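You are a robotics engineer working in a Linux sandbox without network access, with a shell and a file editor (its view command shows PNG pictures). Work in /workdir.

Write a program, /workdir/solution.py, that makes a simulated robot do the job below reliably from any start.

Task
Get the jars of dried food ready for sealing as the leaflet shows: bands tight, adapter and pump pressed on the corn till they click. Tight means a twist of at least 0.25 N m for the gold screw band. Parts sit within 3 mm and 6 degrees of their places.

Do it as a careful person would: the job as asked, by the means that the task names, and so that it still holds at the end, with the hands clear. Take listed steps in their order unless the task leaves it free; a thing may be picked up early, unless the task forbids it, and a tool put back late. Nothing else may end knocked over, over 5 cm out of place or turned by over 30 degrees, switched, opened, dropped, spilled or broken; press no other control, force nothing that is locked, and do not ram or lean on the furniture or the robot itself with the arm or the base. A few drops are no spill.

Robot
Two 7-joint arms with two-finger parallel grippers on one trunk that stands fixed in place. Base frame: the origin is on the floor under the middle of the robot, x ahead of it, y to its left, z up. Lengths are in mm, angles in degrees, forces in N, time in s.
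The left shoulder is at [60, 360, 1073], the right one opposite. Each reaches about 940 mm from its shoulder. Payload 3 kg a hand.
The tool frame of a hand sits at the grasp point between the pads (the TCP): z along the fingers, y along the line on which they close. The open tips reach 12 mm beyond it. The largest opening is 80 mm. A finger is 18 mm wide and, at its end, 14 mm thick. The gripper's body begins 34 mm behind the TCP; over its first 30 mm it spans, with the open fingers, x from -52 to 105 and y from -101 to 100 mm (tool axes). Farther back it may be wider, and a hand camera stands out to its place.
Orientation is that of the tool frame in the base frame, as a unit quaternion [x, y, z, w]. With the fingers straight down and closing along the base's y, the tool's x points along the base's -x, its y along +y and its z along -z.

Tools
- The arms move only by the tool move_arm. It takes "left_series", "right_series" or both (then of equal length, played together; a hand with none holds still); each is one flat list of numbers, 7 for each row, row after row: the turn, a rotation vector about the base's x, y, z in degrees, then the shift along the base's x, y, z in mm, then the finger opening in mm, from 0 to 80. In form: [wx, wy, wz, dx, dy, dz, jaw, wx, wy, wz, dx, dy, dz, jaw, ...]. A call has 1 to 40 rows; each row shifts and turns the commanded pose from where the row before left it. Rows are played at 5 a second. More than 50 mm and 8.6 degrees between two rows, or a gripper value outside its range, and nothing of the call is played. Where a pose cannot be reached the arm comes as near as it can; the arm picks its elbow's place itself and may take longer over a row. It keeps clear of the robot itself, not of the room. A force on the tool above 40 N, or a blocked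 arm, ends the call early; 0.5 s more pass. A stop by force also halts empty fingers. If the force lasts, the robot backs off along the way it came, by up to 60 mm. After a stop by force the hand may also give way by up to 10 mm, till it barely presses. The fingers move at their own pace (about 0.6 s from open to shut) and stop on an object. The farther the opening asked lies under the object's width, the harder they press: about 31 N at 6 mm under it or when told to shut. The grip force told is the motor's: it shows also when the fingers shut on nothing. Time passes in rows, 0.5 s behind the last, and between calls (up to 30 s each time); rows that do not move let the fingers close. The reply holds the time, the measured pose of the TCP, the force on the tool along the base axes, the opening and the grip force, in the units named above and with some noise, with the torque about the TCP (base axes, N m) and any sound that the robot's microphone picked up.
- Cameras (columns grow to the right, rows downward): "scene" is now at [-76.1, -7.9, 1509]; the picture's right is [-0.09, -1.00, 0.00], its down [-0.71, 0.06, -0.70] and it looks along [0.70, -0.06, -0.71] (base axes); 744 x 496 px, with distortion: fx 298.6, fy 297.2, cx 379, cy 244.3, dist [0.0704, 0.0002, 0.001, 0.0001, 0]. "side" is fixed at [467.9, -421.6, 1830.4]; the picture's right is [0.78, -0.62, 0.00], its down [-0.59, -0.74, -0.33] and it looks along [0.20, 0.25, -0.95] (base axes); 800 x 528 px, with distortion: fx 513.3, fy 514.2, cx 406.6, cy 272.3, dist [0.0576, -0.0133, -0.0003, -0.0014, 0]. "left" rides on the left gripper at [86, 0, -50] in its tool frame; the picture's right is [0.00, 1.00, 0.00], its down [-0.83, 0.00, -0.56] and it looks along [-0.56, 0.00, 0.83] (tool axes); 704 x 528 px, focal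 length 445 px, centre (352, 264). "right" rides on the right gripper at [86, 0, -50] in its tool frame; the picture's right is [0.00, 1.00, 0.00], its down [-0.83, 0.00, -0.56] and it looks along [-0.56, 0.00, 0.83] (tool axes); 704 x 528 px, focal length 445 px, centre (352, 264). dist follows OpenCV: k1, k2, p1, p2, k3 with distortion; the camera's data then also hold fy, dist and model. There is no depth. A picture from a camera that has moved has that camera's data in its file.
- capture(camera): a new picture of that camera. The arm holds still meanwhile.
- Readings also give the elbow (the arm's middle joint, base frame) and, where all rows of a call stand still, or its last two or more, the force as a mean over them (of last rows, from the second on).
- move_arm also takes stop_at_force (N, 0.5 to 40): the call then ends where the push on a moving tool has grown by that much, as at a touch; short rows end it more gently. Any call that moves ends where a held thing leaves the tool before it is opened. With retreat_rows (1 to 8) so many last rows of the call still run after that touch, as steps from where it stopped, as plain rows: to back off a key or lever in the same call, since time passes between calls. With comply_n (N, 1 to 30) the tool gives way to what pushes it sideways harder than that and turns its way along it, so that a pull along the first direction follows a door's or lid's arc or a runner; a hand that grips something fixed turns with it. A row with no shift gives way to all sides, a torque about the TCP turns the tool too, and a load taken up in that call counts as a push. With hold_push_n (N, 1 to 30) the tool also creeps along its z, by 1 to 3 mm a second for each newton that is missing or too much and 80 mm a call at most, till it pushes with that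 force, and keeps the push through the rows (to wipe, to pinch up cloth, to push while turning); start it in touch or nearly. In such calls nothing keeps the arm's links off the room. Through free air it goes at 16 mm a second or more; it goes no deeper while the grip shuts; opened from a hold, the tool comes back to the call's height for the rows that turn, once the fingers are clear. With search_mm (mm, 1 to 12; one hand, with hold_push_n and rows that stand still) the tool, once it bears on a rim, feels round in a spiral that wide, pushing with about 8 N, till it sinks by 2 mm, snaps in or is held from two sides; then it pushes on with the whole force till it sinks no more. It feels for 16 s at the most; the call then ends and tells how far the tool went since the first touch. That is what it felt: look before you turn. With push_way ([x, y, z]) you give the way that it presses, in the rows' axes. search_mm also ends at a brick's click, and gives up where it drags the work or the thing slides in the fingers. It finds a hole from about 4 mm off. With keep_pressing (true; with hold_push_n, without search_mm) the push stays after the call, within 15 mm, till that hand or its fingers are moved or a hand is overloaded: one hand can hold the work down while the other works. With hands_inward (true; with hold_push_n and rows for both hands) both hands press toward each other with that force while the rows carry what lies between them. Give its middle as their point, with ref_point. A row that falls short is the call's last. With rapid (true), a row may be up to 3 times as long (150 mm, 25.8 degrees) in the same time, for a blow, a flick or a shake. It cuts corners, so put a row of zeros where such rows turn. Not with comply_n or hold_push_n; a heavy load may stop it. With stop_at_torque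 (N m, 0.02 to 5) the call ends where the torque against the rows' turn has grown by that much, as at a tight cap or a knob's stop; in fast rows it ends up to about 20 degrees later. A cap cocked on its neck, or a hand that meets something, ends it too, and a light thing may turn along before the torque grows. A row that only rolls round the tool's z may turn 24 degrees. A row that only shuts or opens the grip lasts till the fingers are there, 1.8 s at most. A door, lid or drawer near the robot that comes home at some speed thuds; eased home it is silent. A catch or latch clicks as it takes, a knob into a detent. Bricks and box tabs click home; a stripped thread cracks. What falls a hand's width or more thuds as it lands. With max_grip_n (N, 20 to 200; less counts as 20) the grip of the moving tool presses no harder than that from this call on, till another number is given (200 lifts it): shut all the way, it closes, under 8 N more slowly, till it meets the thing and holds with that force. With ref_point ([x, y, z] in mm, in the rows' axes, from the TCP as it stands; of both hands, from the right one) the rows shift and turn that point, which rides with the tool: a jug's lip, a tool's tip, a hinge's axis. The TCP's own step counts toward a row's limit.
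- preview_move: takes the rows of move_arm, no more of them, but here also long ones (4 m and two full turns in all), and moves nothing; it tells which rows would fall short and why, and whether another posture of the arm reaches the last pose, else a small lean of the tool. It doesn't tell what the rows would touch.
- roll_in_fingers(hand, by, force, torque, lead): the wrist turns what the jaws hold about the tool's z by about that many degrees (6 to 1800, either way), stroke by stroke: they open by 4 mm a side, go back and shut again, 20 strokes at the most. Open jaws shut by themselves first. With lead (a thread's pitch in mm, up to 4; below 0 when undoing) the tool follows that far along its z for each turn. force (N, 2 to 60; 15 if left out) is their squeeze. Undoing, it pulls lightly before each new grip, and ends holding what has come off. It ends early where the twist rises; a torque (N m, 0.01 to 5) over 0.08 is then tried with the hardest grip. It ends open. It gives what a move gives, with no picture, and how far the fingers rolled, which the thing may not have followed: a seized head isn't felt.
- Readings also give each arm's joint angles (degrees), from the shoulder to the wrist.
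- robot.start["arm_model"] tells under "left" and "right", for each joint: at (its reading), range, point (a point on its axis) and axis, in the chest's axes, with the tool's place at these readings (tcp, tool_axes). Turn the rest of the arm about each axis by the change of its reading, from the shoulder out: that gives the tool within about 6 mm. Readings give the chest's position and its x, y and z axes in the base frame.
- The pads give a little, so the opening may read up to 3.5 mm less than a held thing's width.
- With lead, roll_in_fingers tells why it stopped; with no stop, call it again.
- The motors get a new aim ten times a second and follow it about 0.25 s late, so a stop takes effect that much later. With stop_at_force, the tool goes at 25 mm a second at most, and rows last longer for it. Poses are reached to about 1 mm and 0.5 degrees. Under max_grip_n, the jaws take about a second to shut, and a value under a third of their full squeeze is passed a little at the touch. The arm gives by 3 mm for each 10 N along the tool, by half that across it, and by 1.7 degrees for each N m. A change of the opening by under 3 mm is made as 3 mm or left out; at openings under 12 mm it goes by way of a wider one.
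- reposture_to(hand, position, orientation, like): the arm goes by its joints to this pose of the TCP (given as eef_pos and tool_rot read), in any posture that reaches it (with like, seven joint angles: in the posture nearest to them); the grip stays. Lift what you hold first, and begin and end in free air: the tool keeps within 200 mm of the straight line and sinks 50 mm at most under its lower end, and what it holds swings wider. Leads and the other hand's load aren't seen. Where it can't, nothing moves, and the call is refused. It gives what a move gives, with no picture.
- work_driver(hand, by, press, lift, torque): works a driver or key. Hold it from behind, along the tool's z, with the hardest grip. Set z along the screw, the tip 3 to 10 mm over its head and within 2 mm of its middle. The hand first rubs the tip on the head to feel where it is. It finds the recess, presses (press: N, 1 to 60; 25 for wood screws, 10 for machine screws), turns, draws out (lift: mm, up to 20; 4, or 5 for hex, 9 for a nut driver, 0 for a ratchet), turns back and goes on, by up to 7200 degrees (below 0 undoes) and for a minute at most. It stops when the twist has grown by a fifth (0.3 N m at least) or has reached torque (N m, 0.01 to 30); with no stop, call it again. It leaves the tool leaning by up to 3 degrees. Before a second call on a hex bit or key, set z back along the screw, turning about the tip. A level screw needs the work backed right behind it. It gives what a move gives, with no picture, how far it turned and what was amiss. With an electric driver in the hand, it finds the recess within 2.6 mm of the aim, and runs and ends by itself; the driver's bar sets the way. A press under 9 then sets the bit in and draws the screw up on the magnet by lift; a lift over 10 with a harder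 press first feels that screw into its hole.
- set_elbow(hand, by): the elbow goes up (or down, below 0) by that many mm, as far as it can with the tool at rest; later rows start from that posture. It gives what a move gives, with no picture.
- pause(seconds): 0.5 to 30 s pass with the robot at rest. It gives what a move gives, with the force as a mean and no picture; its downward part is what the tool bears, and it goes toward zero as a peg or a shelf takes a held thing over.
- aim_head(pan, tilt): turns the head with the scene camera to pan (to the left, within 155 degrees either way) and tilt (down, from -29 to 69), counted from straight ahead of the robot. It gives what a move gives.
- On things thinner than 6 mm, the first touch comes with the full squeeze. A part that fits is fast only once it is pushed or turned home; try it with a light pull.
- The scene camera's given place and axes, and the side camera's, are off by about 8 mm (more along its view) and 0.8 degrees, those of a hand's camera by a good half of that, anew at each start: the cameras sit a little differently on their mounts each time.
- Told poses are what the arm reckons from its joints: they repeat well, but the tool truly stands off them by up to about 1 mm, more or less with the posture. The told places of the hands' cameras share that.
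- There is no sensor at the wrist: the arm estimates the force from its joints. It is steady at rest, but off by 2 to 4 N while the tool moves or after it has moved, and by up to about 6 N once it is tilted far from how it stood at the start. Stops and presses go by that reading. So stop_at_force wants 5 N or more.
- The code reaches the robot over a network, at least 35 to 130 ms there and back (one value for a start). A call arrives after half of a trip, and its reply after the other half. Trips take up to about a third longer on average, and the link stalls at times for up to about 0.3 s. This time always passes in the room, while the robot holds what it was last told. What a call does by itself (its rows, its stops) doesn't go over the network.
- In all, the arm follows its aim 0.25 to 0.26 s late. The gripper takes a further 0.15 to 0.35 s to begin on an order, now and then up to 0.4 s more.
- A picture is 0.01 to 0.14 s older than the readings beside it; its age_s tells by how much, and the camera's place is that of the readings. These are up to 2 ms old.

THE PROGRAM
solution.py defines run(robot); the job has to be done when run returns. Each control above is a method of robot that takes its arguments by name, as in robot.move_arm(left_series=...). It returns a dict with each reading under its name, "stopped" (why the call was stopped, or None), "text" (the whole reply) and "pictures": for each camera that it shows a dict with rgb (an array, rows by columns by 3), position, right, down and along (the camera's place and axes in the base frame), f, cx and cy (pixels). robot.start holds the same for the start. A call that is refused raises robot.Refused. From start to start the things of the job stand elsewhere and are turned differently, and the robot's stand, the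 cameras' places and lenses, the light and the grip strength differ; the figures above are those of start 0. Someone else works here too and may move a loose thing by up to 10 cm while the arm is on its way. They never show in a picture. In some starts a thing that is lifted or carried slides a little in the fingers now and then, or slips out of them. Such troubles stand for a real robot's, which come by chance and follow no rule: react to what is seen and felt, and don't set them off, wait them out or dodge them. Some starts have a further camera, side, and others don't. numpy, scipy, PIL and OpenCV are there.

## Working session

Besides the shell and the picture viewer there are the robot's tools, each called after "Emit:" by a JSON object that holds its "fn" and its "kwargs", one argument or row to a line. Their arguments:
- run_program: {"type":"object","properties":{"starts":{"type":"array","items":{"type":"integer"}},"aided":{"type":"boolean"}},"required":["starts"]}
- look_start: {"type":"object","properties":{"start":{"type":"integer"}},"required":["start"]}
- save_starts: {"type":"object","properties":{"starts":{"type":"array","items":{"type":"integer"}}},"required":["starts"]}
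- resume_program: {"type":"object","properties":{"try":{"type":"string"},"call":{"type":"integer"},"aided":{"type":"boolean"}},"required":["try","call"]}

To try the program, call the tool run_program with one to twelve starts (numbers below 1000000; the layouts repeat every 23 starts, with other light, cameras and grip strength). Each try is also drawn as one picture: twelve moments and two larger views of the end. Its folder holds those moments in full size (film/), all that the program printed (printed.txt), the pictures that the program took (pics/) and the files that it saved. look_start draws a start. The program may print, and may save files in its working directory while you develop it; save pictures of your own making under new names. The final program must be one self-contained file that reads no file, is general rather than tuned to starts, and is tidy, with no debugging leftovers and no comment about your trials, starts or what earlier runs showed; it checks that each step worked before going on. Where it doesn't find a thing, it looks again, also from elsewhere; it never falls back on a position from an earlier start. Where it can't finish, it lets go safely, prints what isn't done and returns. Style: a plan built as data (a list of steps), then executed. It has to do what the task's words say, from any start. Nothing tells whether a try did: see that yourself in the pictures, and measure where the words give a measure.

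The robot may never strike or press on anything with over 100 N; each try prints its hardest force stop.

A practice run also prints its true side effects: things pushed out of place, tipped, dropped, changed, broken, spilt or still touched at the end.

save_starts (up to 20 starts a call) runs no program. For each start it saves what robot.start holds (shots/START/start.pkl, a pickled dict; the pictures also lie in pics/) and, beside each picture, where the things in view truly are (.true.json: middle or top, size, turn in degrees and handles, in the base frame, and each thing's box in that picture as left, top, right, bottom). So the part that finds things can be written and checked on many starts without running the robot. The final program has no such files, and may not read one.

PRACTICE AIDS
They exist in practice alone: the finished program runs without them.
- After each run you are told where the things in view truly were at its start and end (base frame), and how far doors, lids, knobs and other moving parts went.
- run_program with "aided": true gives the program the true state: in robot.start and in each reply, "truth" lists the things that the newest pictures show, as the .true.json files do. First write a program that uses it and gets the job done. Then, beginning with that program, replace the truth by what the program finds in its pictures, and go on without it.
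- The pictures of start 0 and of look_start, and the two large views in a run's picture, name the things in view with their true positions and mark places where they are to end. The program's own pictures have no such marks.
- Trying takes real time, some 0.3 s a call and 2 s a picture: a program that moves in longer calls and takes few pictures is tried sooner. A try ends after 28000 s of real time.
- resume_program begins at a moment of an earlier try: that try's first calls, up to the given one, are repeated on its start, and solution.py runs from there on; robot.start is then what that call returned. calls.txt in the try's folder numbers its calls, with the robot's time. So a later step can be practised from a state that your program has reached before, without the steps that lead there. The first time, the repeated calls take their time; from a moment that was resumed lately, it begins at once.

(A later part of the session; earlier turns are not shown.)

```bash
cd /workdir/dev; cat p1.py
```

```text
"""Gets four jars of dried food ready for sealing, in the order of the leaflet.

Lengths are in mm, angles in degrees and forces in N, all in the robot's base frame.
"""
from dataclasses import dataclass, field, replace
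from itertools import product

import cv2
import numpy as np
from scipy.optimize import least_squares
from scipy.spatial.transform import Rotation

UP = np.array([0.0, 0.0, 1.0])

# ---------------------------------------------------------------------------------------------
# The parts
# ---------------------------------------------------------------------------------------------

TABLE = 740.0           # height of the table's top
TRAY = 4.4              # a tray's floor over the table
TRAY_RIM = 11.0
LID_STAND = 12.0        # a lid's stand over the tray
BOARD = 19.0            # the holder's board over the table
RING_PITCH = 114.6
RING_CORNERS = {"peas": (-1, 1), "corn": (-1, -1), "carrots": (1, 1), "beets": (1, -1)}
FOODS = tuple(RING_CORNERS)

# How high each part's foot ends over the board, and on what it sits.
LEVELS = {**dict.fromkeys(FOODS, 0.0), "absorber": 68.0, "lid": 96.7, "band": 84.0,
          "adapter": 80.2, "pump": 121.2}

# Colour classes: ranges of hue and saturation in the plane (log R/G, log B/G).
COLOURS = {
    "wood": (-62, -44, 0.27, 0.66),
    "gold": (-105, -63, 0.20, 1.30),
    "teal": (152, 200, 0.16, 0.50),
    "peas": (-128, -93, 0.35, 2.00),
    "corn": (-92, -64, 0.40, 2.00),
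    "carrots": (-50, -15, 0.35, 2.00),
    "beets": (-5, 45, 0.15, 2.00),
    "peas ring": (-140, -108, 0.45, 2.00),
    "corn ring": (-104, -69, 0.50, 3.00),
    "carrots ring": (-62, -35, 0.60, 3.00),
    "beets ring": (22, 60, 0.40, 2.00),
}
WOOD_CHROMA = np.array([0.26, -0.36], np.float32)


@dataclass(frozen=True)
class Shape:
    """A round part, as circles (radius, height, ...) about its axis.

    A slope is that of the surface's normal: 90 along the axis, 0 straight out.
    """
    hull: tuple         # (radius, height): their convex hull is the outline
    rims: tuple         # (radius, height, slope): edges on the surface
    patches: tuple      # (radius, height, slope, colour): what it looks like
    beside: tuple       # (radius, height, colour): where that colour has to end
    height: float
    crisp: float        # the share of its edges that a good picture shows

    @property
    def radius(self):
        return max(radius for radius, _ in self.hull)


def jar_shape(food):
    return Shape(hull=((36.6, 5), (36.6, 71), (34.8, 80), (34.2, 91), (32.3, 97.3)),
                 rims=((32.3, 97.3, 90), (29.6, 98, 90), (30.5, 64, 90),
                       (36.8, 25, 0), (36.8, 50, 0)),
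                 patches=tuple((r, 66, 90, c) for r in (8, 17, 25) for c in (food, "grainy")),
                 beside=((48, 66, food), (52, 66, "grainy")), height=98, crisp=0.7)


def ring_shape(food):
    colour = food + " ring"
    return Shape(hull=((43.7, 0), (43.7, 18.5)), rims=((43.7, 18.5, 90),),
                 patches=((41.5, 18.5, 90, colour),),
                 beside=((57, 10, colour),), height=18.5, crisp=0.9)


SHAPES = {
    "absorber": Shape(hull=((18, 1.5), (18, 14.5), (16.6, 16)),
                      rims=((18, 5, 0), (18, 11, 0)),
                      patches=((5, 16, 90, "bright"), (13, 16, 90, "bright")),
                      beside=((23, 9, "bright"),), height=16, crisp=0.85),
    "lid": Shape(hull=((33.9, 0.8), (33.5, 3)), rims=((29.6, 3, 90), (26.6, 1.8, 90)),
                 patches=tuple((r, 3, 90, "gold") for r in (6, 15, 24, 31)),
                 beside=((41, 3, "gold"),), height=3, crisp=0.9),
    "band": Shape(hull=((36.2, 0.5), (36, 14.5), (34.8, 17)), rims=((28.5, 17, 90),),
                  patches=((32, 17, 90, "gold"),),
                  beside=((8, 9, "gold"), (48, 9, "gold")), height=17, crisp=0.95),
    "adapter": Shape(hull=((42.8, 1), (42.7, 18), (39.7, 25)),
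                     rims=((5.5, 49.5, 90), (16.3, 51, 90)),
                     patches=((11, 51, 90, "teal"), (26, 30, 90, "teal"), (36, 26, 90, "teal")),
                     beside=((56, 14, "teal"),), height=51, crisp=0.85),
    "stand": Shape(hull=((26.6, 0), (26.6, 19)), rims=((17.2, 19, 90), (26.6, 19, 90)),
                   patches=((22, 19, 90, "teal"),),
                   beside=((38, 10, "teal"),), height=19, crisp=0.85),
    "pump": Shape(hull=((13, 10), (19.7, 21), (19.7, 96.5), (16.8, 100)),
                  rims=((19.8, 41, 0), (19.8, 76, 0), (8, 100.5, 90), (16.8, 100, 90)),
                  patches=((20, 30, 0, "white"), (20, 48, 0, "teal"), (20, 69, 0, "teal"),
                           (20, 88, 0, "white"), (13, 100, 90, "white"), (3, 100, 90, "teal")),
                  beside=((31, 58, "teal"),), height=100, crisp=0.75),
    **{food: jar_shape(food) for food in FOODS},
    **{food + " ring": ring_shape(food) for food in FOODS},
}


@dataclass(eq=False)
class Thing:
    """A part and its pose: the middle of its foot, and the axis from there to its top."""
    kind: str
    foot: np.ndarray
    axis: np.ndarray = field(default_factory=UP.copy)
    edges: float = 0.0      # how well its edges matched the picture: about 1 at best
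    colour: float = 0.0     # how well its colours did

    @property
    def shape(self):
        return SHAPES[self.kind]

    @property
    def middle(self):
        return self.at(self.shape.height / 2)

    @property
    def score(self):
        return 2 * self.edges + self.colour

    def at(self, height):
        return self.foot + height * self.axis

    def overlaps(self, other):
        """Whether the two share their place, as seen from above."""
        mine, theirs = (np.linspace(t.at(0.2 * t.shape.height), t.at(0.85 * t.shape.height), 5)
                        for t in (self, other))
        gap = np.linalg.norm((mine[:, None] - theirs)[..., :2], axis=-1).min()
        return gap < 0.75 * (self.shape.radius + other.shape.radius)

    def skin(self):
        """Points on its surface, for keeping clear of it."""
        circles = list(self.shape.hull) + [rim[:2] for rim in self.shape.rims]
        for (r0, h0), (r1, h1) in zip(self.shape.hull, self.shape.hull[1:]):
            circles += [(max(r0, r1), h) for h in np.arange(h0 + 12, h1, 12)]
        circles += [(r / 2, h) for r, h in (self.shape.hull[0], self.shape.hull[-1])]
        rounds = [self.at(h) + r * spokes(self.axis, 20) for r, h in circles]
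        return np.concatenate(rounds + [[self.foot]])


# ---------------------------------------------------------------------------------------------
# Geometry
# ---------------------------------------------------------------------------------------------

def unit(v):
    return v / np.maximum(np.linalg.norm(v, axis=-1, keepdims=True), 1e-9)


def turn(rotation_vector):
    return Rotation.from_rotvec(rotation_vector, degrees=True).as_matrix()


def turn_between(before, after):
    return Rotation.from_matrix(after @ before.T).as_rotvec(degrees=True)


def heading(degrees):
    angle = np.radians(degrees)
    return np.stack([np.cos(angle), np.sin(angle), 0 * angle], -1)


def bearing(v):
    return float(np.degrees(np.arctan2(v[1], v[0])))


def wrap(degrees):
    return (degrees + 180) % 360 - 180


def apart(a, b):
    """The distance of two points as seen from above."""
    return float(np.hypot(a[0] - b[0], a[1] - b[1]))


def at_height(point, z):
    return np.array([point[0], point[1], z], float)


def spokes(axis, count):
    """Unit vectors evenly spread round an axis."""
    first = unit(np.cross([0, 1, 0] if abs(axis[2]) > 0.7 else UP, axis))
    flat = heading(np.arange(count) * 360 / count)
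    return flat[:, :1] * first + flat[:, 1:2] * np.cross(axis, first)


def grid(xs, ys, z):
    x, y = np.meshgrid(xs, ys, indexing="ij")
    return np.stack([x, y, np.full(x.shape, float(z))], -1)


@dataclass(frozen=True, eq=False)
class Pose:
    """A place and an orientation of the tool."""
    position: np.ndarray
    rotation: np.ndarray

    def shifted(self, by):
        return Pose(self.position + by, self.rotation)

    def raised_to(self, z):
        return Pose(at_height(self.position, max(z, self.position[2])), self.rotation)

    def turned(self, rotation_vector, pivot):
        change = turn(rotation_vector)
        return Pose(pivot + change @ (self.position - pivot), change @ self.rotation)

    def to_base(self, points):
        return self.position + points @ self.rotation.T

    def to_tool(self, points):
        return (points - self.position) @ self.rotation

    def holding(self, thing):
        """The thing in the tool's frame."""
        return replace(thing, foot=self.to_tool(thing.foot), axis=thing.axis @ self.rotation)

    def carrying(self, load):
        """The load in the base frame."""
        return replace(load, foot=self.to_base(load.foot), axis=self.rotation @ load.axis)


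@dataclass(frozen=True, eq=False)
class Slab:
    """A rectangle on the table: a tray or the holder's board. middle is level with its edge."""
    middle: np.ndarray
    yaw: float
    half: tuple = (118.0, 115.0)

    def point(self, x, y):
        return self.middle + x * heading(self.yaw) + y * heading(self.yaw + 90)

    def distance(self, points):
        """How far these points lie outside of it, as seen from above."""
        return (abs((points - self.middle) @ turn(self.yaw * UP))[..., :2] - self.half).max(-1)

    def skin(self):
        corners = [self.point(x * self.half[0], y * self.half[1])
                   for x, y in ((1, 1), (-1, 1), (-1, -1), (1, -1), (1, 1))]
        return np.concatenate([np.linspace(a, b, 80) for a, b in zip(corners, corners[1:])])


def ring_of(holder, food):
    return Thing(food + " ring", holder.point(*np.multiply(RING_CORNERS[food], RING_PITCH / 2)))


# ---------------------------------------------------------------------------------------------
# Seeing
# ---------------------------------------------------------------------------------------------

def chroma(rgb):
    logs = np.log(cv2.GaussianBlur(rgb.astype(np.float32), (0, 0), 0.9) + 6)
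    return logs[..., [0, 2]] - logs[..., [1]]


def colour_cast(pictures):
    """The colour of the light as a camera shows it, judged by the wood in its pictures."""
    tones = np.concatenate([chroma(p["rgb"])[(p["rgb"].max(-1) < 245) & (p["rgb"].max(-1) > 70)][::7]
                            for p in pictures])
    wood = np.array([0.34, -0.48])
    for reach in (0.2, 0.12, 0.1):
        near = np.linalg.norm(tones - wood, axis=1) < reach
        if near.any():
            wood = np.median(tones[near], axis=0)
    return (wood - WOOD_CHROMA).astype(np.float32)


class View:
    """A hand camera's picture. mount corrects the camera's told place: a shift and a turn."""

    def __init__(self, picture, mount, cast):
        self.picture = picture
        self.rgb = np.asarray(picture["rgb"])
        self.focal = picture["f"]
        self.centre = np.array([picture["cx"], picture["cy"]])
        self.cast = cast
        self.remount(mount)
        lab = cv2.cvtColor(self.rgb.astype(np.float32) / 255, cv2.COLOR_RGB2Lab)
        self.lab = cv2.GaussianBlur(lab, (0, 0), 0.8)
        self.slopes = [cv2.Sobel(self.lab, -1, *order, scale=1 / 8) for order in ((1, 0), (0, 1))]
        tone = chroma(self.rgb) - cast
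        self.hue = np.degrees(np.arctan2(tone[..., 1], tone[..., 0]))
        self.saturation = np.linalg.norm(tone, axis=-1)
        self.clear = np.pad(np.ones(np.array(self.hue.shape) - 6, np.float32), 3)
        self.masks = {}

    def remount(self, mount):
        told = np.array([self.picture[key] for key in ("right", "down", "along")])
        self.place = np.asarray(self.picture["position"]) + mount[:3] @ told
        self.axes = turn(mount[3:]) @ told

    def project(self, points):
        local = (points - self.place) @ self.axes.T
        return local[..., :2] / np.maximum(local[..., 2:], 1.0) * self.focal + self.centre

    def lift(self, pixels, z):
        """The points at height z that show at these pixels."""
        flat = (np.asarray(pixels, float) - self.centre) / self.focal
        rays = np.concatenate([flat, np.ones_like(flat[..., :1])], -1) @ self.axes
        return self.place + rays * (z - self.place[2]) / np.minimum(rays[..., 2:], -1e-3)

    def hide(self, points):
        """Leaves out of account what lies behind the hull of these points."""
        pixels = np.clip(self.project(points), -3000, 3000).astype(np.int32)
        cv2.fillConvexPoly(self.clear, cv2.convexHull(pixels), 0)

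    def mask(self, colour):
        if colour not in self.masks:
            self.masks[colour] = self.classify(colour).astype(np.float32)
        return self.masks[colour]

    def classify(self, colour):
        light = self.lab[..., 0]
        if colour == "grainy":
            along, across = (slope[..., 0] / (light + 15) for slope in self.slopes)
            xx, yy, xy = (cv2.GaussianBlur(m, (0, 0), 4)
                          for m in (along * along, across * across, along * across))
            return xx + yy - np.hypot(xx - yy, 2 * xy) > 0.0004
        if colour == "bright":
            around = cv2.blur(cv2.blur(light, (111, 111)), (111, 111))
            return self.mask("white") * (light > np.minimum(1.08 * around, 98))
        if colour == "white":
            warm = (abs(wrap(self.hue + 60)) < 70) & (self.saturation < 0.17)
            return ((warm | (self.saturation < 0.11)) & (light > 25)) | (self.rgb.min(-1) > 232)
        low, high, pale, deep = COLOURS[colour]
        return (((self.hue - low) % 360 < high - low)
                & (self.saturation > pale) & (self.saturation < deep))


def sample(image, pixels):
    """The image's values at any array of pixel positions; zero outside of it."""
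    flat = np.clip(pixels.reshape(-1, 2), -9, 9999).astype(np.float32)
    table = np.resize(flat, (len(flat) // 512 + 1, 512, 2))
    values = cv2.remap(image, table, None, cv2.INTER_LINEAR).reshape(-1, *image.shape[2:])
    return values[:len(flat)].reshape(pixels.shape[:-1] + image.shape[2:])


def facing(view, points, out, axis, slope):
    normal = out * np.cos(np.radians(slope)) + axis * np.sin(np.radians(slope))
    return (unit(view.place - points) * normal).sum(-1)


def colour_match(view, shape, feet, axis):
    """How well the colours fit a part at each of these places: 1 at best."""
    out = spokes(axis, 16)
    feet = feet[..., None, :]
    counts = {}
    for radius, height, slope, colour in shape.patches:
        points = feet + radius * out + height * axis
        pixels = view.project(points)
        faces = facing(view, points, out, axis, slope) > 0.25
        shown = faces * sample(view.clear, pixels)
        count = np.sum([shown * sample(view.mask(colour), pixels), shown, faces], -1)
        counts[colour] = counts.get(colour, 0) + count
    match = np.min([hits / np.maximum(shown, 0.6 * due + 1)
                    for hits, shown, due in counts.values()], axis=0)
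    spill = 0
    for radius, height, colour in shape.beside:
        pixels = view.project(feet + radius * out + height * axis)
        shown = sample(view.clear, pixels)
        share = (shown * sample(view.mask(colour), pixels)).sum(-1) / (shown.sum(-1) + 1)
        spill = np.maximum(spill, share)
    return match * (1 - spill ** 2)


def outline(view, thing, count=90):
    """Points on the edges that a thing should show, and their normals in the picture."""
    out = spokes(thing.axis, 72)
    cloud = np.concatenate([thing.at(h) + r * out for r, h in thing.shape.hull])
    pixels = view.project(cloud)
    order = cv2.convexHull(pixels.astype(np.float32), returnPoints=False)[:, 0]
    order = np.append(order, order[0])
    sides = np.diff(pixels[order], axis=0)
    run = np.append(0, np.cumsum(np.linalg.norm(sides, axis=1) + 1e-6))
    marks = (np.arange(count) + 0.5) * run[-1] / count
    points = [np.stack([np.interp(marks, run, c) for c in cloud[order].T], -1)]
    tangents = [sides[np.searchsorted(run, marks) - 1]]
    for radius, height, slope in thing.shape.rims:
        rim = thing.at(height) + radius * out
        faces = facing(view, rim, out, thing.axis, slope) > 0.2
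        pixels = view.project(rim)
        points.append(rim[faces])
        tangents.append((np.roll(pixels, -1, 0) - np.roll(pixels, 1, 0))[faces])
    return np.concatenate(points), unit(np.concatenate(tangents))[:, ::-1] * [1, -1]


def edge_strength(view, pixels, normals):
    """How strongly the picture changes along the normals, and not across them."""
    du, dv = (sample(slope, pixels) for slope in view.slopes)
    along = np.linalg.norm(du * normals[..., :1] + dv * normals[..., 1:], axis=-1)
    across = np.linalg.norm(du * normals[..., 1:] - dv * normals[..., :1], axis=-1)
    return np.maximum(along - 1.5 * across, 0) * (sample(view.clear, pixels) > 0.99)


def match_edges(view, thing, reach):
    """Pairs the outline with edges about reach pixels off: points, normals, pixels, share."""
    points, normals = outline(view, thing)
    pixels = view.project(points)
    offsets = np.arange(-2 * reach, 2 * reach + 0.1, 0.25)
    strength = edge_strength(view, pixels[:, None] + offsets[:, None] * normals[:, None],
                             normals[:, None])
    strength = cv2.GaussianBlur(strength, (7, 1), 1.5)
    peak = np.zeros(strength.shape, bool)
    peak[:, 1:-1] = (strength[:, 1:-1] > strength[:, :-2]) & (strength[:, 1:-1] >= strength[:, 2:])
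    merit = peak * (strength > 0.6) * np.sqrt(strength) * np.exp(-0.5 * (offsets / reach) ** 2)
    found = merit.max(1) > 0
    offset = offsets[merit.argmax(1)]
    shown = max((sample(view.clear, pixels) > 0.99).sum(), 0.5 * len(points))
    share = (found & (abs(offset) < 1.3)).sum() / shown / thing.shape.crisp
    return points[found], normals[found], (pixels + offset[:, None] * normals)[found], share


def slide_to_edges(view, thing, reach, ways=np.eye(3)[:2]):
    """The thing, shifted along the given ways to where its outline meets most edges."""
    points, normals = outline(view, thing, 60)
    steps = np.linspace(-reach, reach, 2 * min(int(reach / 0.7), 12) + 1)
    shifts = np.array(list(product(steps, repeat=len(ways)))) @ ways
    strength = edge_strength(view, view.project(points + shifts[:, None]), normals)
    return replace(thing, foot=thing.foot + shifts[(strength / (strength + 2)).sum(1).argmax()])


def fit(view, thing, doubt=(30, 30, 0, 0, 0, 10), axes=np.eye(3)):
    """Fits a thing's outline to a picture. doubt: about its place along and turn about the axes."""
    doubt = np.maximum(doubt, 0.01)
    guess, pivot = thing, thing.middle

    def moved(points, change):
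        return pivot + axes @ change[:3] + (points - pivot) @ turn(axes @ change[3:]).T

    change = np.zeros(6)
    for reach in (3, 2, 1.5, 1):
        points, normals, pixels, _ = match_edges(view, thing, reach)
        first = pivot + (points - pivot - axes @ change[:3]) @ turn(axes @ change[3:])
        now = view.project(points)
        rows = np.stack([((view.project(moved(first, change + step)) - now) * normals).sum(1) * 100
                         for step in np.eye(6) / 100], 1)
        misses, step = ((pixels - now) * normals).sum(1), np.zeros(6)
        for _ in range(5):
            weighted = rows.T * 0.3 / (1 + ((misses - rows @ step) / (0.5 * reach)) ** 2)
            step = np.linalg.solve(weighted @ rows + np.diag(doubt ** -2),
                                   weighted @ misses - change / doubt ** 2)
        change = change + step
        thing = replace(guess, foot=moved(guess.foot, change),
                        axis=turn(axes @ change[3:]) @ guess.axis)
    return replace(thing, edges=match_edges(view, thing, 1)[3],
                   colour=float(colour_match(view, thing.shape, thing.foot, thing.axis)))


def resting_poses(kind):
    """The ways a part may rest: the height of its middle over the floor, and its axis."""
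    shape = SHAPES[kind]
    poses = [(shape.height / 2, UP)]
    if kind == "lid":
        poses += [(shape.height / 2 + LID_STAND, UP)]
    if kind == "pump":
        poses += [(shape.radius, heading(angle)) for angle in range(0, 360, 15)]
    return poses


def find(view, kind, floors, most=8):
    """What looks like this kind of part and rests on one of these floor points."""
    shape = SHAPES[kind]
    guesses = []
    for height, axis in resting_poses(kind):
        middles = floors + height * UP
        middles = middles[(sample(view.clear, view.project(middles)) > 0)
                          & (unit(view.place - middles)[:, 2] > 0.3)]
        feet = middles - axis * shape.height / 2
        if kind == "pump":
            feet = feet[sample(view.mask("teal"), view.project(feet + 58 * axis))
                        + abs(axis[2]) > 0]
        match = colour_match(view, shape, feet, axis) if len(feet) else np.zeros(1)
        for _ in range(most):
            best = match.argmax()
            if match[best] < 0.4:
                break
            gaps = np.linalg.norm(feet - feet[best], axis=1)
            level_with_it = (gaps < 0.6 * shape.radius) & (match > match[best] - 0.04)
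            guesses.append(Thing(kind, feet[level_with_it].mean(0), axis, colour=match[best]))
            match[gaps < 1.3 * shape.radius] = 0
    guesses = sorted(guesses, key=lambda guess: -guess.colour)[:2 * most]
    things = [fit(view, slide_to_edges(view, guess, 8)) for guess in guesses]
    return [thing for thing in things if thing.edges > 0.7 and thing.colour > 0.45]


def find_parts(views, kinds, floors):
    """The parts that these pictures show. Of two in one place, the one seen more often counts."""
    sightings = [[thing for kind in kinds for thing in find(view, kind, floors)] for view in views]

    def support(thing):
        return thing.score + sum(
            max([other.score - 1.5 for other in seen if other.kind == thing.kind
                 and np.linalg.norm(other.foot - thing.foot) < 4], default=0)
            for seen in sightings)

    kept = []
    for thing in sorted(sum(sightings, []), key=support, reverse=True):
        if not any(thing.overlaps(other) for other in kept):
            kept.append(thing)
    return kept


def find_holder(view):
    """Where the colours of the holder's four rings match best, and how well: 1 at best."""
    step = 4
    feet = grid(np.arange(400, 1050, step), np.arange(-500, 450, step), TABLE + BOARD)
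    maps = {food: colour_match(view, SHAPES[food + " ring"], feet, UP).astype(np.float32)
            for food in FOODS}
    found = []
    for yaw in range(0, 360, 2):
        match = 0
        for food in FOODS:
            x, y, _ = ring_of(Slab(np.zeros(3), yaw), food).foot / step
            match = match + cv2.warpAffine(maps[food], np.array([[1, 0, -y], [0, 1, -x]]),
                                           feet.shape[1::-1]) / len(FOODS)
        match = cv2.GaussianBlur(match, (0, 0), 0.6)
        found.append((Slab(feet.reshape(-1, 3)[match.argmax()], yaw), float(match.max())))
    return max(found, key=lambda entry: entry[1])


def rings_in(view, holder, reach, rise):
    """The rings that a picture shows well, each fitted by itself."""
    rings = {food: fit(view, slide_to_edges(view, ring_of(holder, food), reach),
                       (30, 30, rise, 0, 0, 0)) for food in FOODS}
    return {food: ring for food, ring in rings.items() if ring.edges > 0.5 and ring.colour > 0.4}


def calibrate(views, holder):
    """The camera's mount and the holder's pose that explain the rings in all these pictures."""
    def unpack(values):
        return values[:6], Slab(holder.middle + [*values[6:8], 0], holder.yaw + values[8])

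    def misses(values, pairs):
        mount, board = unpack(values)
        errors = [mount / [5, 5, 8, 0.6, 0.6, 0.6]]
        for view, food, offsets, normals, pixels in pairs:
            view.remount(mount)
            seen = view.project(ring_of(board, food).foot + offsets)
            errors.append(((seen - pixels) * normals).sum(1))
        return np.concatenate(errors)

    values = np.zeros(9)
    for reach, rise in ((20, 8), (6, 2), (2, 0.5)):
        mount, board = unpack(values)
        pairs = []
        for view in views:
            view.remount(mount)
            for food, ring in rings_in(view, board, reach, rise).items():
                points, normals, pixels, _ = match_edges(view, ring, 1)
                top = points[:, 2] > ring.middle[2]
                pairs.append((view, food, points[top] - ring.foot, normals[top], pixels[top]))
        result = least_squares(misses, values, args=(pairs,), loss="soft_l1", f_scale=0.5)
        values = result.x
    return (*unpack(values), len(pairs), float(np.median(abs(result.fun))))


def find_trays(views, things):
    """The trays: large patches under the things that none of the pictures shows as wood."""
    step = 2
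    cells = grid(np.arange(380, 1080, step), np.arange(-760, 700, step), TABLE + TRAY_RIM - 2)
    wood = seen = 0
    for view in views:
        for thing in things:
            view.hide(thing.skin())
        shown = sample(view.clear, view.project(cells))
        wood, seen = wood + shown * sample(view.mask("wood"), view.project(cells)), seen + shown
    other = (wood < 0.5 * seen).astype(np.uint8)
    other = cv2.morphologyEx(other, cv2.MORPH_OPEN, np.ones((5, 5)))
    trays = []
    for contour in cv2.findContours(other, cv2.RETR_EXTERNAL, cv2.CHAIN_APPROX_NONE)[0]:
        points = cells[contour[:, 0, 1], contour[:, 0, 0], :2].astype(np.float32)
        middle, size, yaw = cv2.minAreaRect(points)
        tray = Slab(at_height(middle, TABLE + TRAY_RIM), yaw, (size[0] / 2, size[1] / 2))
        if min(size) > 150 and sum(tray.distance(thing.middle) < 0 for thing in things) > 2:
            trays.append(tray)
    return trays
```

```bash
cd /workdir/dev; cat p2.py; cat p3.py; cat tail.py; cat u.py; cat ds.py
```

```text
# ---------------------------------------------------------------------------------------------
# Moving
# ---------------------------------------------------------------------------------------------

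OPEN = 80.0                                 # the jaws' widest opening
REACH = 712.0                               # from the shoulder to the middle of the wrist
UPPER_ARM, FOREARM = 326.6, 392.8
WRIST_SPAN = 148.0                          # how far the tool may roll from its middle position
CAMERA = np.array([86.0, 0.0, -50.0])       # the hand camera in the tool's frame
CAMERA_AXIS = np.array([-0.5624, 0.0, 0.8268])
HAND_BODY = np.array([[(-24, -102, -60), (24, 102, -34)], [(-33, -102, -100), (33, 102, -60)],
                      [(-53, -20, -86), (114, 20, -44)], [(-45, -45, -220), (45, 45, -100)]])


class Trouble(Exception):
    """Something did not go as it should."""


def attitude(yaw, pitch=0.0):
    """Fingers down, the camera toward the robot at yaw 0. A negative pitch lifts the camera."""
    return turn([0, 0, yaw]) @ turn([0, 180 - pitch, 0])


def swing(start, end):
    """The shortest turn that takes one direction to another."""
    axis = np.cross(start, end)
    angle = np.degrees(np.arctan2(np.linalg.norm(axis), start @ end))
    return angle * (unit(axis) if np.linalg.norm(axis) > 1e-6 else spokes(start, 1)[0])


def lean_of(pose):
    return float(np.linalg.norm(swing(-UP, pose.rotation[:, 2])))


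def finger_boxes(opening):
    """The fingers as boxes (low corner, high corner) in the tool's frame."""
    half = opening / 2
    finger = np.array([[(-9, half, -10), (9, half + 14.5, 12)],
                       [(-11, half + 3, -34), (11, half + 27, -10)]])
    return np.concatenate([finger, np.sort(finger * [1, -1, 1], axis=1)])


def hand_boxes(opening):
    return np.concatenate([finger_boxes(opening), HAND_BODY])


def corners(boxes):
    return boxes[:, list(product((0, 1), repeat=3)), [0, 1, 2]]


def clearance(pose, opening, points):
    """How near the hand comes to any of these points."""
    boxes = hand_boxes(opening)
    local = pose.to_tool(points)[:, None]
    outside = np.maximum(np.maximum(boxes[:, 0] - local, local - boxes[:, 1]), 0)
    return float(np.sqrt((outside ** 2).sum(-1).min(initial=1e4)))


class Arm:
    """One arm with its gripper and camera. aim is the commanded pose, pose the measured one."""

    def __init__(self, robot, name):
        self.robot, self.name = robot, name
        self.side = 1 if name == "left" else -1
        self.shoulder = np.array([60.0, 360.0 * self.side, 1073.0])
        self.home = Pose(self.shoulder + [350, 0, 0], attitude(0))
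        self.mount = np.zeros(6)
        self.cast = colour_cast([robot.start["pictures"][name]])
        self.load = None
        self.read(robot.start)
        self.aim, self.jaw = self.pose, OPEN

    def read(self, reply):
        rotation = Rotation.from_quat(reply[f"{self.name}_tool_rot"]).as_matrix()
        self.pose = Pose(np.array(reply[f"{self.name}_eef_pos"], float), rotation)
        self.elbow = np.array(reply[f"{self.name}_elbow"], float)
        self.width = reply[f"{self.name}_gripper_width"]
        self.force = np.array(reply[f"{self.name}_contact_force"], float)
        self.torque = np.array(reply[f"{self.name}_wrist_torque"], float)
        self.stopped = reply["stopped"]
        self.heard = " ".join(line for line in reply["text"].splitlines() if "heard" in line)

    # -- what it can reach

    def middle_yaw(self, position):
        return bearing(position - self.shoulder) - 45 * self.side

    def wrist(self, pose):
        """The tool's lean as a rotation vector, and its roll from the wrist's middle position."""
        lean = swing(-UP, pose.rotation[:, 2])
        yaw = bearing(-turn(-lean) @ pose.rotation[:, 0])
        return lean, wrap(yaw - self.middle_yaw(pose.position))

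    def posed(self, position, lean, roll):
        return Pose(position, turn(lean) @ attitude(self.middle_yaw(position) + roll))

    def slack(self, pose):
        """How far this pose is from the arm's limits, with the elbow up; below 0 beyond them."""
        fingers = pose.rotation[:, 2]
        forearm = last_joint = pose.position - 207 * fingers - self.shoulder
        for _ in range(3):
            offset = unit(forearm - (forearm @ fingers) * fingers)
            wrist = last_joint - 88 * offset
            length, ahead = np.linalg.norm(wrist), unit(at_height(wrist, 0))
            cosine = (length ** 2 + FOREARM ** 2 - UPPER_ARM ** 2) / (2 * length * FOREARM)
            dip = 0.21 + np.arccos(min(cosine, 1)) - np.arcsin(wrist[2] / length)
            forearm = np.cos(dip) * ahead - np.sin(dip) * UP
        bend = np.degrees(-fingers @ (np.sin(dip) * ahead + np.cos(dip) * UP))
        roll = wrap(bearing(-offset @ pose.rotation) + 45 * self.side)
        return min(REACH - length, 3 * (bend - 8), 2 * (WRIST_SPAN - abs(roll)),
                   2 * (170 - abs(self.wrist(pose)[1])))

    def swivel(self):
        """How far the elbow has swung away from straight up."""
        line = self.pose.position - 207 * self.pose.rotation[:, 2] - self.shoulder
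        return np.linalg.norm(swing(np.cross(line, UP), np.cross(line, self.elbow - self.shoulder)))

    def pointing(self, target, distance, roll):
        """A pose that points the fingers at a target, as upright as the arm's length allows."""
        sideways = unit(np.cross(target - self.shoulder, UP))
        poses = [self.posed(target + distance * turn(lean * sideways) @ UP, lean * sideways, roll)
                 for lean in range(0, 50, 5)]
        return next((pose for pose in poses if self.slack(pose) > 30), poses[-1])

    def viewpoint(self, target, distance):
        """A pose from which the camera looks down on a target."""
        def cost(pose):
            slant = np.linalg.norm(swing(-UP, pose.rotation @ CAMERA_AXIS))
            outward = pose.rotation[:, 2] @ unit(at_height(target - self.shoulder, 0))
            return (slant + 0.4 * lean_of(pose) + 5 * max(0, 30 - self.slack(pose))
                    + 0.05 * abs(self.wrist(pose)[1]) + 50 * max(0, -outward))

        rotations = [attitude(yaw, pitch) for yaw in range(0, 360, 15) for pitch in (0, -12, -24)]
        return min((Pose(target - r @ (CAMERA + distance * CAMERA_AXIS), r) for r in rotations),
                   key=cost)

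    # -- motion

    def path(self, start, end, stride=35.0, twist=8.0):
        """Poses on the straight way between two poses, turning the way the wrist can."""
        first, last = (np.hstack([pose.position, *self.wrist(pose)]) for pose in (start, end))
        change = last - first
        swung = self.middle_yaw(end.position) - self.middle_yaw(start.position)
        count = max(np.linalg.norm(change[:3]) / stride,
                    (np.linalg.norm(change[3:6]) + abs(change[6] + swung) + abs(swung) / 3) / twist)
        steps = np.linspace(first, last, int(count) + 2)[1:]
        return [self.posed(step[:3], step[3:6], step[6]) for step in steps]

    def play(self, poses, **options):
        """Moves through these poses, one to a row. Tells whether the motion was stopped."""
        for first in range(0, len(poses), 40):
            rows = []
            for pose in poses[first:first + 40]:
                rows += [*turn_between(self.aim.rotation, pose.rotation),
                         *(pose.position - self.aim.position), self.jaw]
                self.aim = pose
            series = {f"{self.name}_series": [float(value) for value in rows]}
            self.read(self.robot.move_arm(**series, **options))
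            self.follow_up()
            if self.stopped:
                return True
        return False

    def follow_up(self):
        """Draws the aim toward the measured pose, which scatters a little about the true aim."""
        shift = self.pose.position - self.aim.position
        twist = turn_between(self.aim.rotation, self.pose.rotation)
        lost = self.stopped or np.linalg.norm(shift) > 1.6 or np.linalg.norm(twist) > 1.2
        share = 1.0 if lost else 0.3
        self.aim = self.aim.turned(share * twist, self.aim.position).shifted(share * shift)

    def move(self, *waypoints, stride=35.0):
        """Moves through free air."""
        poses = [self.aim]
        for waypoint in waypoints:
            poses += self.path(poses[-1], waypoint, stride)
        stopped = self.play(poses[1:])
        self.check_load()
        if stopped:
            raise Trouble(f"the {self.name} arm was stopped: {self.stopped}")
        if np.linalg.norm(self.pose.position - waypoints[-1].position) > 12:
            raise Trouble(f"the {self.name} arm fell short")

    def feel(self, goal, force, stride=4.0):
        """Moves slowly and stops at a touch. Tells whether it touched."""
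        touched = self.play(self.path(self.aim, goal, stride), stop_at_force=force)
        self.check_load()
        return touched

    def travel(self, goal, ceiling):
        """Goes to a pose with the hand and its load above the ceiling on the way."""
        points = corners(hand_boxes(OPEN)).reshape(-1, 3)
        if self.load:
            points = np.concatenate([points, self.load.skin()])
        hang = max(-(points @ pose.rotation[2]).min()
                   for pose in [self.aim] + self.path(self.aim, goal))
        height = ceiling + hang
        self.move(self.aim.raised_to(height), goal.raised_to(height), goal)

    def set_jaws(self, opening):
        self.jaw = opening
        for _ in range(3):
            before = self.width
            self.play([self.aim] * 2)
            if abs(self.width - opening) < 2 or abs(self.width - before) < 0.6 or not opening:
                break

    def check_load(self):
        if self.load and self.width < HOLDS[self.load.kind].width - 6:
            kind, self.load = self.load.kind, None
            raise Trouble(f"the {kind} slipped out of the fingers")

    def look(self):
        """A picture from the hand's camera, with the fingers left out of account."""
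        picture = self.robot.capture(camera=self.name)["pictures"][self.name]
        view = View(picture, self.mount, self.cast)
        for box in corners(finger_boxes(self.width) + np.array([[-1.5], [1.5]])):
            view.hide(self.pose.to_base(box))
        return view


# ---------------------------------------------------------------------------------------------
# What is on the table, and how to take it
# ---------------------------------------------------------------------------------------------

@dataclass(frozen=True)
class Hold:
    """How a part is held."""
    height: float       # where on its axis the pads bear
    depths: tuple       # how far beyond the TCP that may be, the best first
    width: float        # what the jaws read on it
    opening: float      # of the jaws round it
    pitches: tuple = (0, -10, 10, -20, 20, -30)


HOLDS = {
    **dict.fromkeys(FOODS, Hold(92, (5,), 65.2, OPEN)),
    "absorber": Hold(12, (8, 9.5), 34.2, 48),
    "lid": Hold(1.5, (5, 8), 65.7, OPEN),
    "band": Hold(9, (5, 8, 11), 71.7, OPEN),
    "adapter": Hold(44, (4, 6), 33.6, 52),
    "pump": Hold(80, (3,), 38.5, 56, (45, 35, 55)),
}
HOVER = 65.0            # how far over a grasp the hand stops to look


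class Scene:
    """What is known of the table."""

    def __init__(self):
        self.holder = None
        self.trays = []
        self.loose = []
        self.done = {food: [] for food in FOODS}

    def place(self, kind, food):
        """A part where it is to end."""
        return Thing(kind, ring_of(self.holder, food).at(LEVELS[kind]))

    def stack(self, food):
        return [ring_of(self.holder, food)] + [self.place(kind, food) for kind in self.done[food]]

    def things(self):
        return self.loose + [thing for food in FOODS for thing in self.stack(food)]

    def ceiling(self):
        """A height at which nothing is in the way."""
        if self.holder is None:
            return TABLE + 200
        return max([TABLE + 110] + [thing.skin()[:, 2].max() for thing in self.things()]) + 15

    def floor(self, points):
        """These points, set down on the table, a tray or the holder's board."""
        points = np.array(points, float)
        points[..., 2] = TABLE
        for slab, level in [(tray, TRAY) for tray in self.trays] + [(self.holder, BOARD)]:
            points[..., 2] = np.where(slab.distance(points) < 0, TABLE + level, points[..., 2])
        return points

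    def obstacles(self, thing):
        """Points on all that stands round a thing."""
        others = [other for other in self.things() if not other.overlaps(thing)]
        points = np.concatenate([other.skin() for other in others + self.trays + [self.holder]])
        return points[np.linalg.norm(points[:, :2] - thing.middle[:2], axis=1) < 190]


@dataclass(frozen=True, eq=False)
class Grasp:
    """A way to take a thing or to set it down."""
    cost: float
    arm: Arm = None
    thing: Thing = None
    pose: Pose = None


NO_GRASP = Grasp(np.inf)


def cheapest(grasps):
    return min(grasps, key=lambda grasp: grasp.cost, default=NO_GRASP)


def load_for(kind, pitch, depth):
    """A part in the tool's frame, as it is meant to sit between the jaws."""
    axis = UP @ attitude(0, pitch)
    return Thing(kind, depth * UP - HOLDS[kind].height * axis, axis)


def pose_for(load, thing, rotation):
    """The tool's pose, near to the given orientation, that makes the load lie as the thing does."""
    rotation = turn(swing(rotation @ load.axis, thing.axis)) @ rotation
    return Pose(thing.foot - rotation @ load.foot, rotation)


def best_spin(scene, arm, load, thing):
    """Of all the tool's poses round a thing's axis, the one with most room and reach."""
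    opening = HOLDS[thing.kind].opening
    points, floor = scene.obstacles(thing), scene.floor(thing.middle)[2]
    hand = corners(hand_boxes(opening)).reshape(-1, 3)
    first = pose_for(load, thing, attitude(0))
    grasps = []
    for spin in range(0, 360, 10):
        pose = first.turned(spin * thing.axis, thing.foot)
        spare = min(arm.slack(pose), arm.slack(pose.raised_to(TABLE + 260)))
        if spare < 0 or lean_of(pose) > 60 or pose.to_base(hand)[:, 2].min() < floor + 1.2:
            continue
        room = clearance(pose, opening, points)
        if room > 1.2:
            cost = (lean_of(pose) + 150 / room + 0.5 * max(0, 20 - spare)
                    + 0.03 * abs(arm.wrist(pose)[1]))
            grasps.append(Grasp(cost, arm, thing, pose))
    return cheapest(grasps)


def plan_grasp(scene, arms, things, places):
    """The best way to take one of these things so that it can be set down at one of the places."""
    kind = places[0].kind
    grasps = []
    for arm, pitch, depth in product(arms, HOLDS[kind].pitches, HOLDS[kind].depths):
        load = load_for(kind, pitch, depth)
        extra = 3 * depth + cheapest(best_spin(scene, arm, load, place) for place in places).cost
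        if extra + abs(pitch) < cheapest(grasps).cost:
            take = cheapest(best_spin(scene, arm, load, thing) for thing in things)
            grasps.append(replace(take, cost=take.cost + extra))
    return cheapest(grasps)


# ---------------------------------------------------------------------------------------------
# The job
# ---------------------------------------------------------------------------------------------

def credible(thing):
    return thing.edges > (0.35 if thing.kind in FOODS else 0.45) and thing.colour > 0.55


class Job:
    """The robot at the table: one method for each kind of step."""

    def __init__(self, robot):
        self.left, self.right = self.arms = Arm(robot, "left"), Arm(robot, "right")
        self.scene = Scene()

    def go(self, arm, goal):
        """Takes an arm to a pose, with the other one out of its way."""
        other = self.left if arm is self.right else self.right
        if np.linalg.norm(other.pose.position - other.home.position) > 20:
            other.travel(other.home, self.scene.ceiling())
        arm.travel(goal, self.scene.ceiling())

    def look_at(self, arm, target, distance):
        self.go(arm, arm.viewpoint(target, distance))
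        return arm.look()

    # -- getting to know the table

    def find_holder(self):
        for x, y in ((720, -60), (650, -220), (650, 120), (850, -60)):
            holder, match = find_holder(self.look_at(self.right, np.array([x, y, TABLE]), 400))
            if match > 0.45:
                self.scene.holder = holder
                return
        raise Trouble("the holder is not to be seen")

    def calibrate(self, name):
        """Finds out how a hand's camera sits, by rolling the hand over a ring."""
        arm = getattr(self, name)
        rings = [ring_of(self.scene.holder, food).at(18.5) for food in FOODS]
        ring = min(rings, key=lambda top: apart(top, arm.shoulder))
        stations = [(ring, 110, roll) for roll in (-120, 0, 120)]
        stations += [(np.mean(rings, axis=0), 200, roll) for roll in (120, 0, -120)]
        views = []
        for station in stations:
            self.go(arm, arm.pointing(*station))
            views.append(arm.look())
        arm.cast = colour_cast([view.picture for view in views])
        mount, holder, count, error = calibrate(views, self.scene.holder)
        if count < 8 or error > 0.8:
            raise Trouble("the rings do not fit together")
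        arm.mount, self.scene.holder = mount, holder

    def survey(self, kinds=tuple(HOLDS) + ("stand",), arms=None):
        """Looks over the table for loose parts."""
        scene = self.scene
        views = [self.look_at(arm, np.array([x, scene.holder.middle[1] + arm.side * y, TABLE]), 380)
                 for arm in arms or self.arms
                 for x, y in ((600, 220), (820, 220), (820, 430), (600, 430))]
        floors = grid(np.arange(400, 1060, 5), np.arange(-760, 700, 5), TABLE + TRAY).reshape(-1, 3)
        if scene.trays:
            floors = scene.floor(floors)
        found = []
        for kind in kinds:
            for guess in distinct(thing for view in views for thing in find(view, kind, floors)):
                best = sorted(views, key=lambda view: -match_edges(view, guess, 1)[3])[:2]
                found.append(fit(best, guess, (30, 30, 3, 0, 0, 10)))
        placed = [thing for food in FOODS for thing in scene.stack(food)]
        scene.loose = [thing for thing in scene.loose if thing.kind not in kinds]
        scene.loose += [thing for thing in distinct(filter(credible, found))
                        if not any(thing.overlaps(other) for other in placed)]
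        scene.trays = scene.trays or find_trays(views, scene.things())


class Spy:
    def __init__(s,r): s.r=r; s.start=r.start; s.last=r.start
    def __getattr__(s,n):
        def f(**k):
            o=getattr(s.r,n)(**k)
            if 'left_elbow' in o: s.last=o
            return o
        return f
def run(robot):
    robot=Spy(robot); job=Job(robot); L=job.left; log=open('log.txt','w')
    def say(tag):
        l,r=L.wrist(L.pose); print(tag,L.pose.position.astype(int),l[:2].astype(int),round(r),'E',L.elbow.astype(int),np.array(robot.last['left_joint angles']).astype(int),'sw',round(L.swivel()),'sl',round(L.slack(L.pose)),robot.last['clock'],file=log,flush=True)
    job.right.move(job.right.home)
    ring=np.array([723,-115,777.]); mid=np.array([778,-177,777.])
    for fix in (0,1):
        for p in [L.pointing(ring,110,r) for r in (-120,0,120)]+[L.pointing(mid,200,r) for r in (120,0,-120)]+[L.viewpoint(np.array([x,y-177,740.]),380) for x, y in ((600, 220), (820, 220), (820, 430), (600, 430))]:
            try: L.move(p); say('')
            except Trouble as t: say(str(t)[-50:])
            if fix and L.swivel()>12:
                r=robot.set_elbow(hand='left',by=200); L.read(r); say('  elbow')
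        r=robot.set_elbow(hand='left',by=200); L.read(r); say('elbow'); print(r['text'][:150].split('clock')[0],file=log)
import json,glob,pickle,sys,time
sys.path.insert(0,'/workdir/dev')
from p1 import *
np.set_printoptions(precision=2,suppress=True,linewidth=170)
def pic(f):
    d=json.load(open(f[:-4]+'.json')); d={k:(np.array(v) if isinstance(v,list) else v) for k,v in d.items()}; d['rgb']=cv2.imread(f)[:,:,::-1].copy(); return d
CT=np.array([[0,1,0],[-.8268,0,-.5624],[-.5624,0,.8268]])
def tool(p):
    A=np.array([p['right'],p['down'],p['along']]); R=A.T@CT; return p['position']-R@np.array([86.3,0,-50.3]),R
def view(f,mount=np.zeros(6),cast=None,w=80):
    p=pic(f); v=View(p,np.array(mount,float),colour_cast([p]) if cast is None else cast); v.fn=f; t,R=tool(p); v.tcp=t; v.R=R
    for s in (-1,1):
        for b in [((-12,12),(w/2-3,w/2+18),(-12,15)),((-13,13),(w/2+2,w/2+30),(-34,-8))]:
            v.hide(t+(np.array(list(product(*b)))*[1,s,1])@R.T)
    return v
def draw(v,things,im=None):
    im=v.rgb[:,:,::-1].copy() if im is None else im
    for t in things:
        for p in v.project(outline(v,t)[0]): cv2.circle(im,(int(round(p[0])),int(round(p[1]))),0,(255,0,255),-1)
        p=v.project(t.middle).astype(int); cv2.putText(im,'%s %.2f %.2f'%(t.kind[:4],t.edges,t.colour),(int(p[0])-40,int(p[1])),0,.45,(255,255,0),1)
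    return im
def tile(ims,cols,sc=1,out='/workdir/dev/a.png'):
    ims=[cv2.resize(i,None,fx=sc,fy=sc,interpolation=cv2.INTER_AREA if sc<1 else cv2.INTER_CUBIC) for i in ims]
    while len(ims)%cols: ims.append(ims[0]*0)
    cv2.imwrite(out,np.vstack([np.hstack(ims[i:i+cols]) for i in range(0,len(ims),cols)]))
CR=np.array([-2.56,.35,-5.75,-.06,.28,0]); CL=np.array([-2.03,-1.0,-7.3,-.16,.39,.02])
from u import *
RUNS={0:'010_start0',**{s:f'011_start{s}' for s in (1,5,7,9,10,13,16,19,20,22)}}
KIND={'gold jar lid':'lid','gold screw band':'band','oxygen absorber':'absorber','teal jar adapter':'adapter',**{'jar of dried '+f:f for f in FOODS}}
def truth(s):
    T={}
    for f in glob.glob(f'/workdir/shots/{s%23}/pics/*.true.json'):
        for t in json.load(open(f))['things']:
            if t['name'] in KIND: T[tuple(t['centre'])]=(KIND[t['name']],np.array(t['centre']),t['yaw'])
    return list(T.values())
def load(s):
    d='/workdir/runs/'+RUNS[s]; fs=sorted(glob.glob(d+'/pics/*.png')); fs=[f for f in fs if '/000_' not in f]
    if s: cal=pickle.load(open(d+'/cal.pkl','rb'))
    else: cal={n:(m,colour_cast([pic(f) for f in fs[1:13] if n in f])) for n,m in (('right',np.array([-2.95,.21,-5.32,-.065,.2,.08])),('left',np.array([-2.35,-.08,-8.49,-.29,.31,-.05])))}
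    V=lambda f: view(f,*cal['left' if 'left' in f else 'right'])
    return [V(f) for f in fs[13:]],cal,fs
if __name__=='__main__':
    ims=[]
    for s in RUNS:
        vs,cal,fs=load(s); print(s,cal['left'][0],cal['right'][0],cal['left'][1],cal['right'][1])
        ims.append(vs[2].rgb[...,::-1].copy()); cv2.putText(ims[-1],str(s),(10,40),0,1.3,(0,255,255),3)
    tile(ims,4,.55)
```

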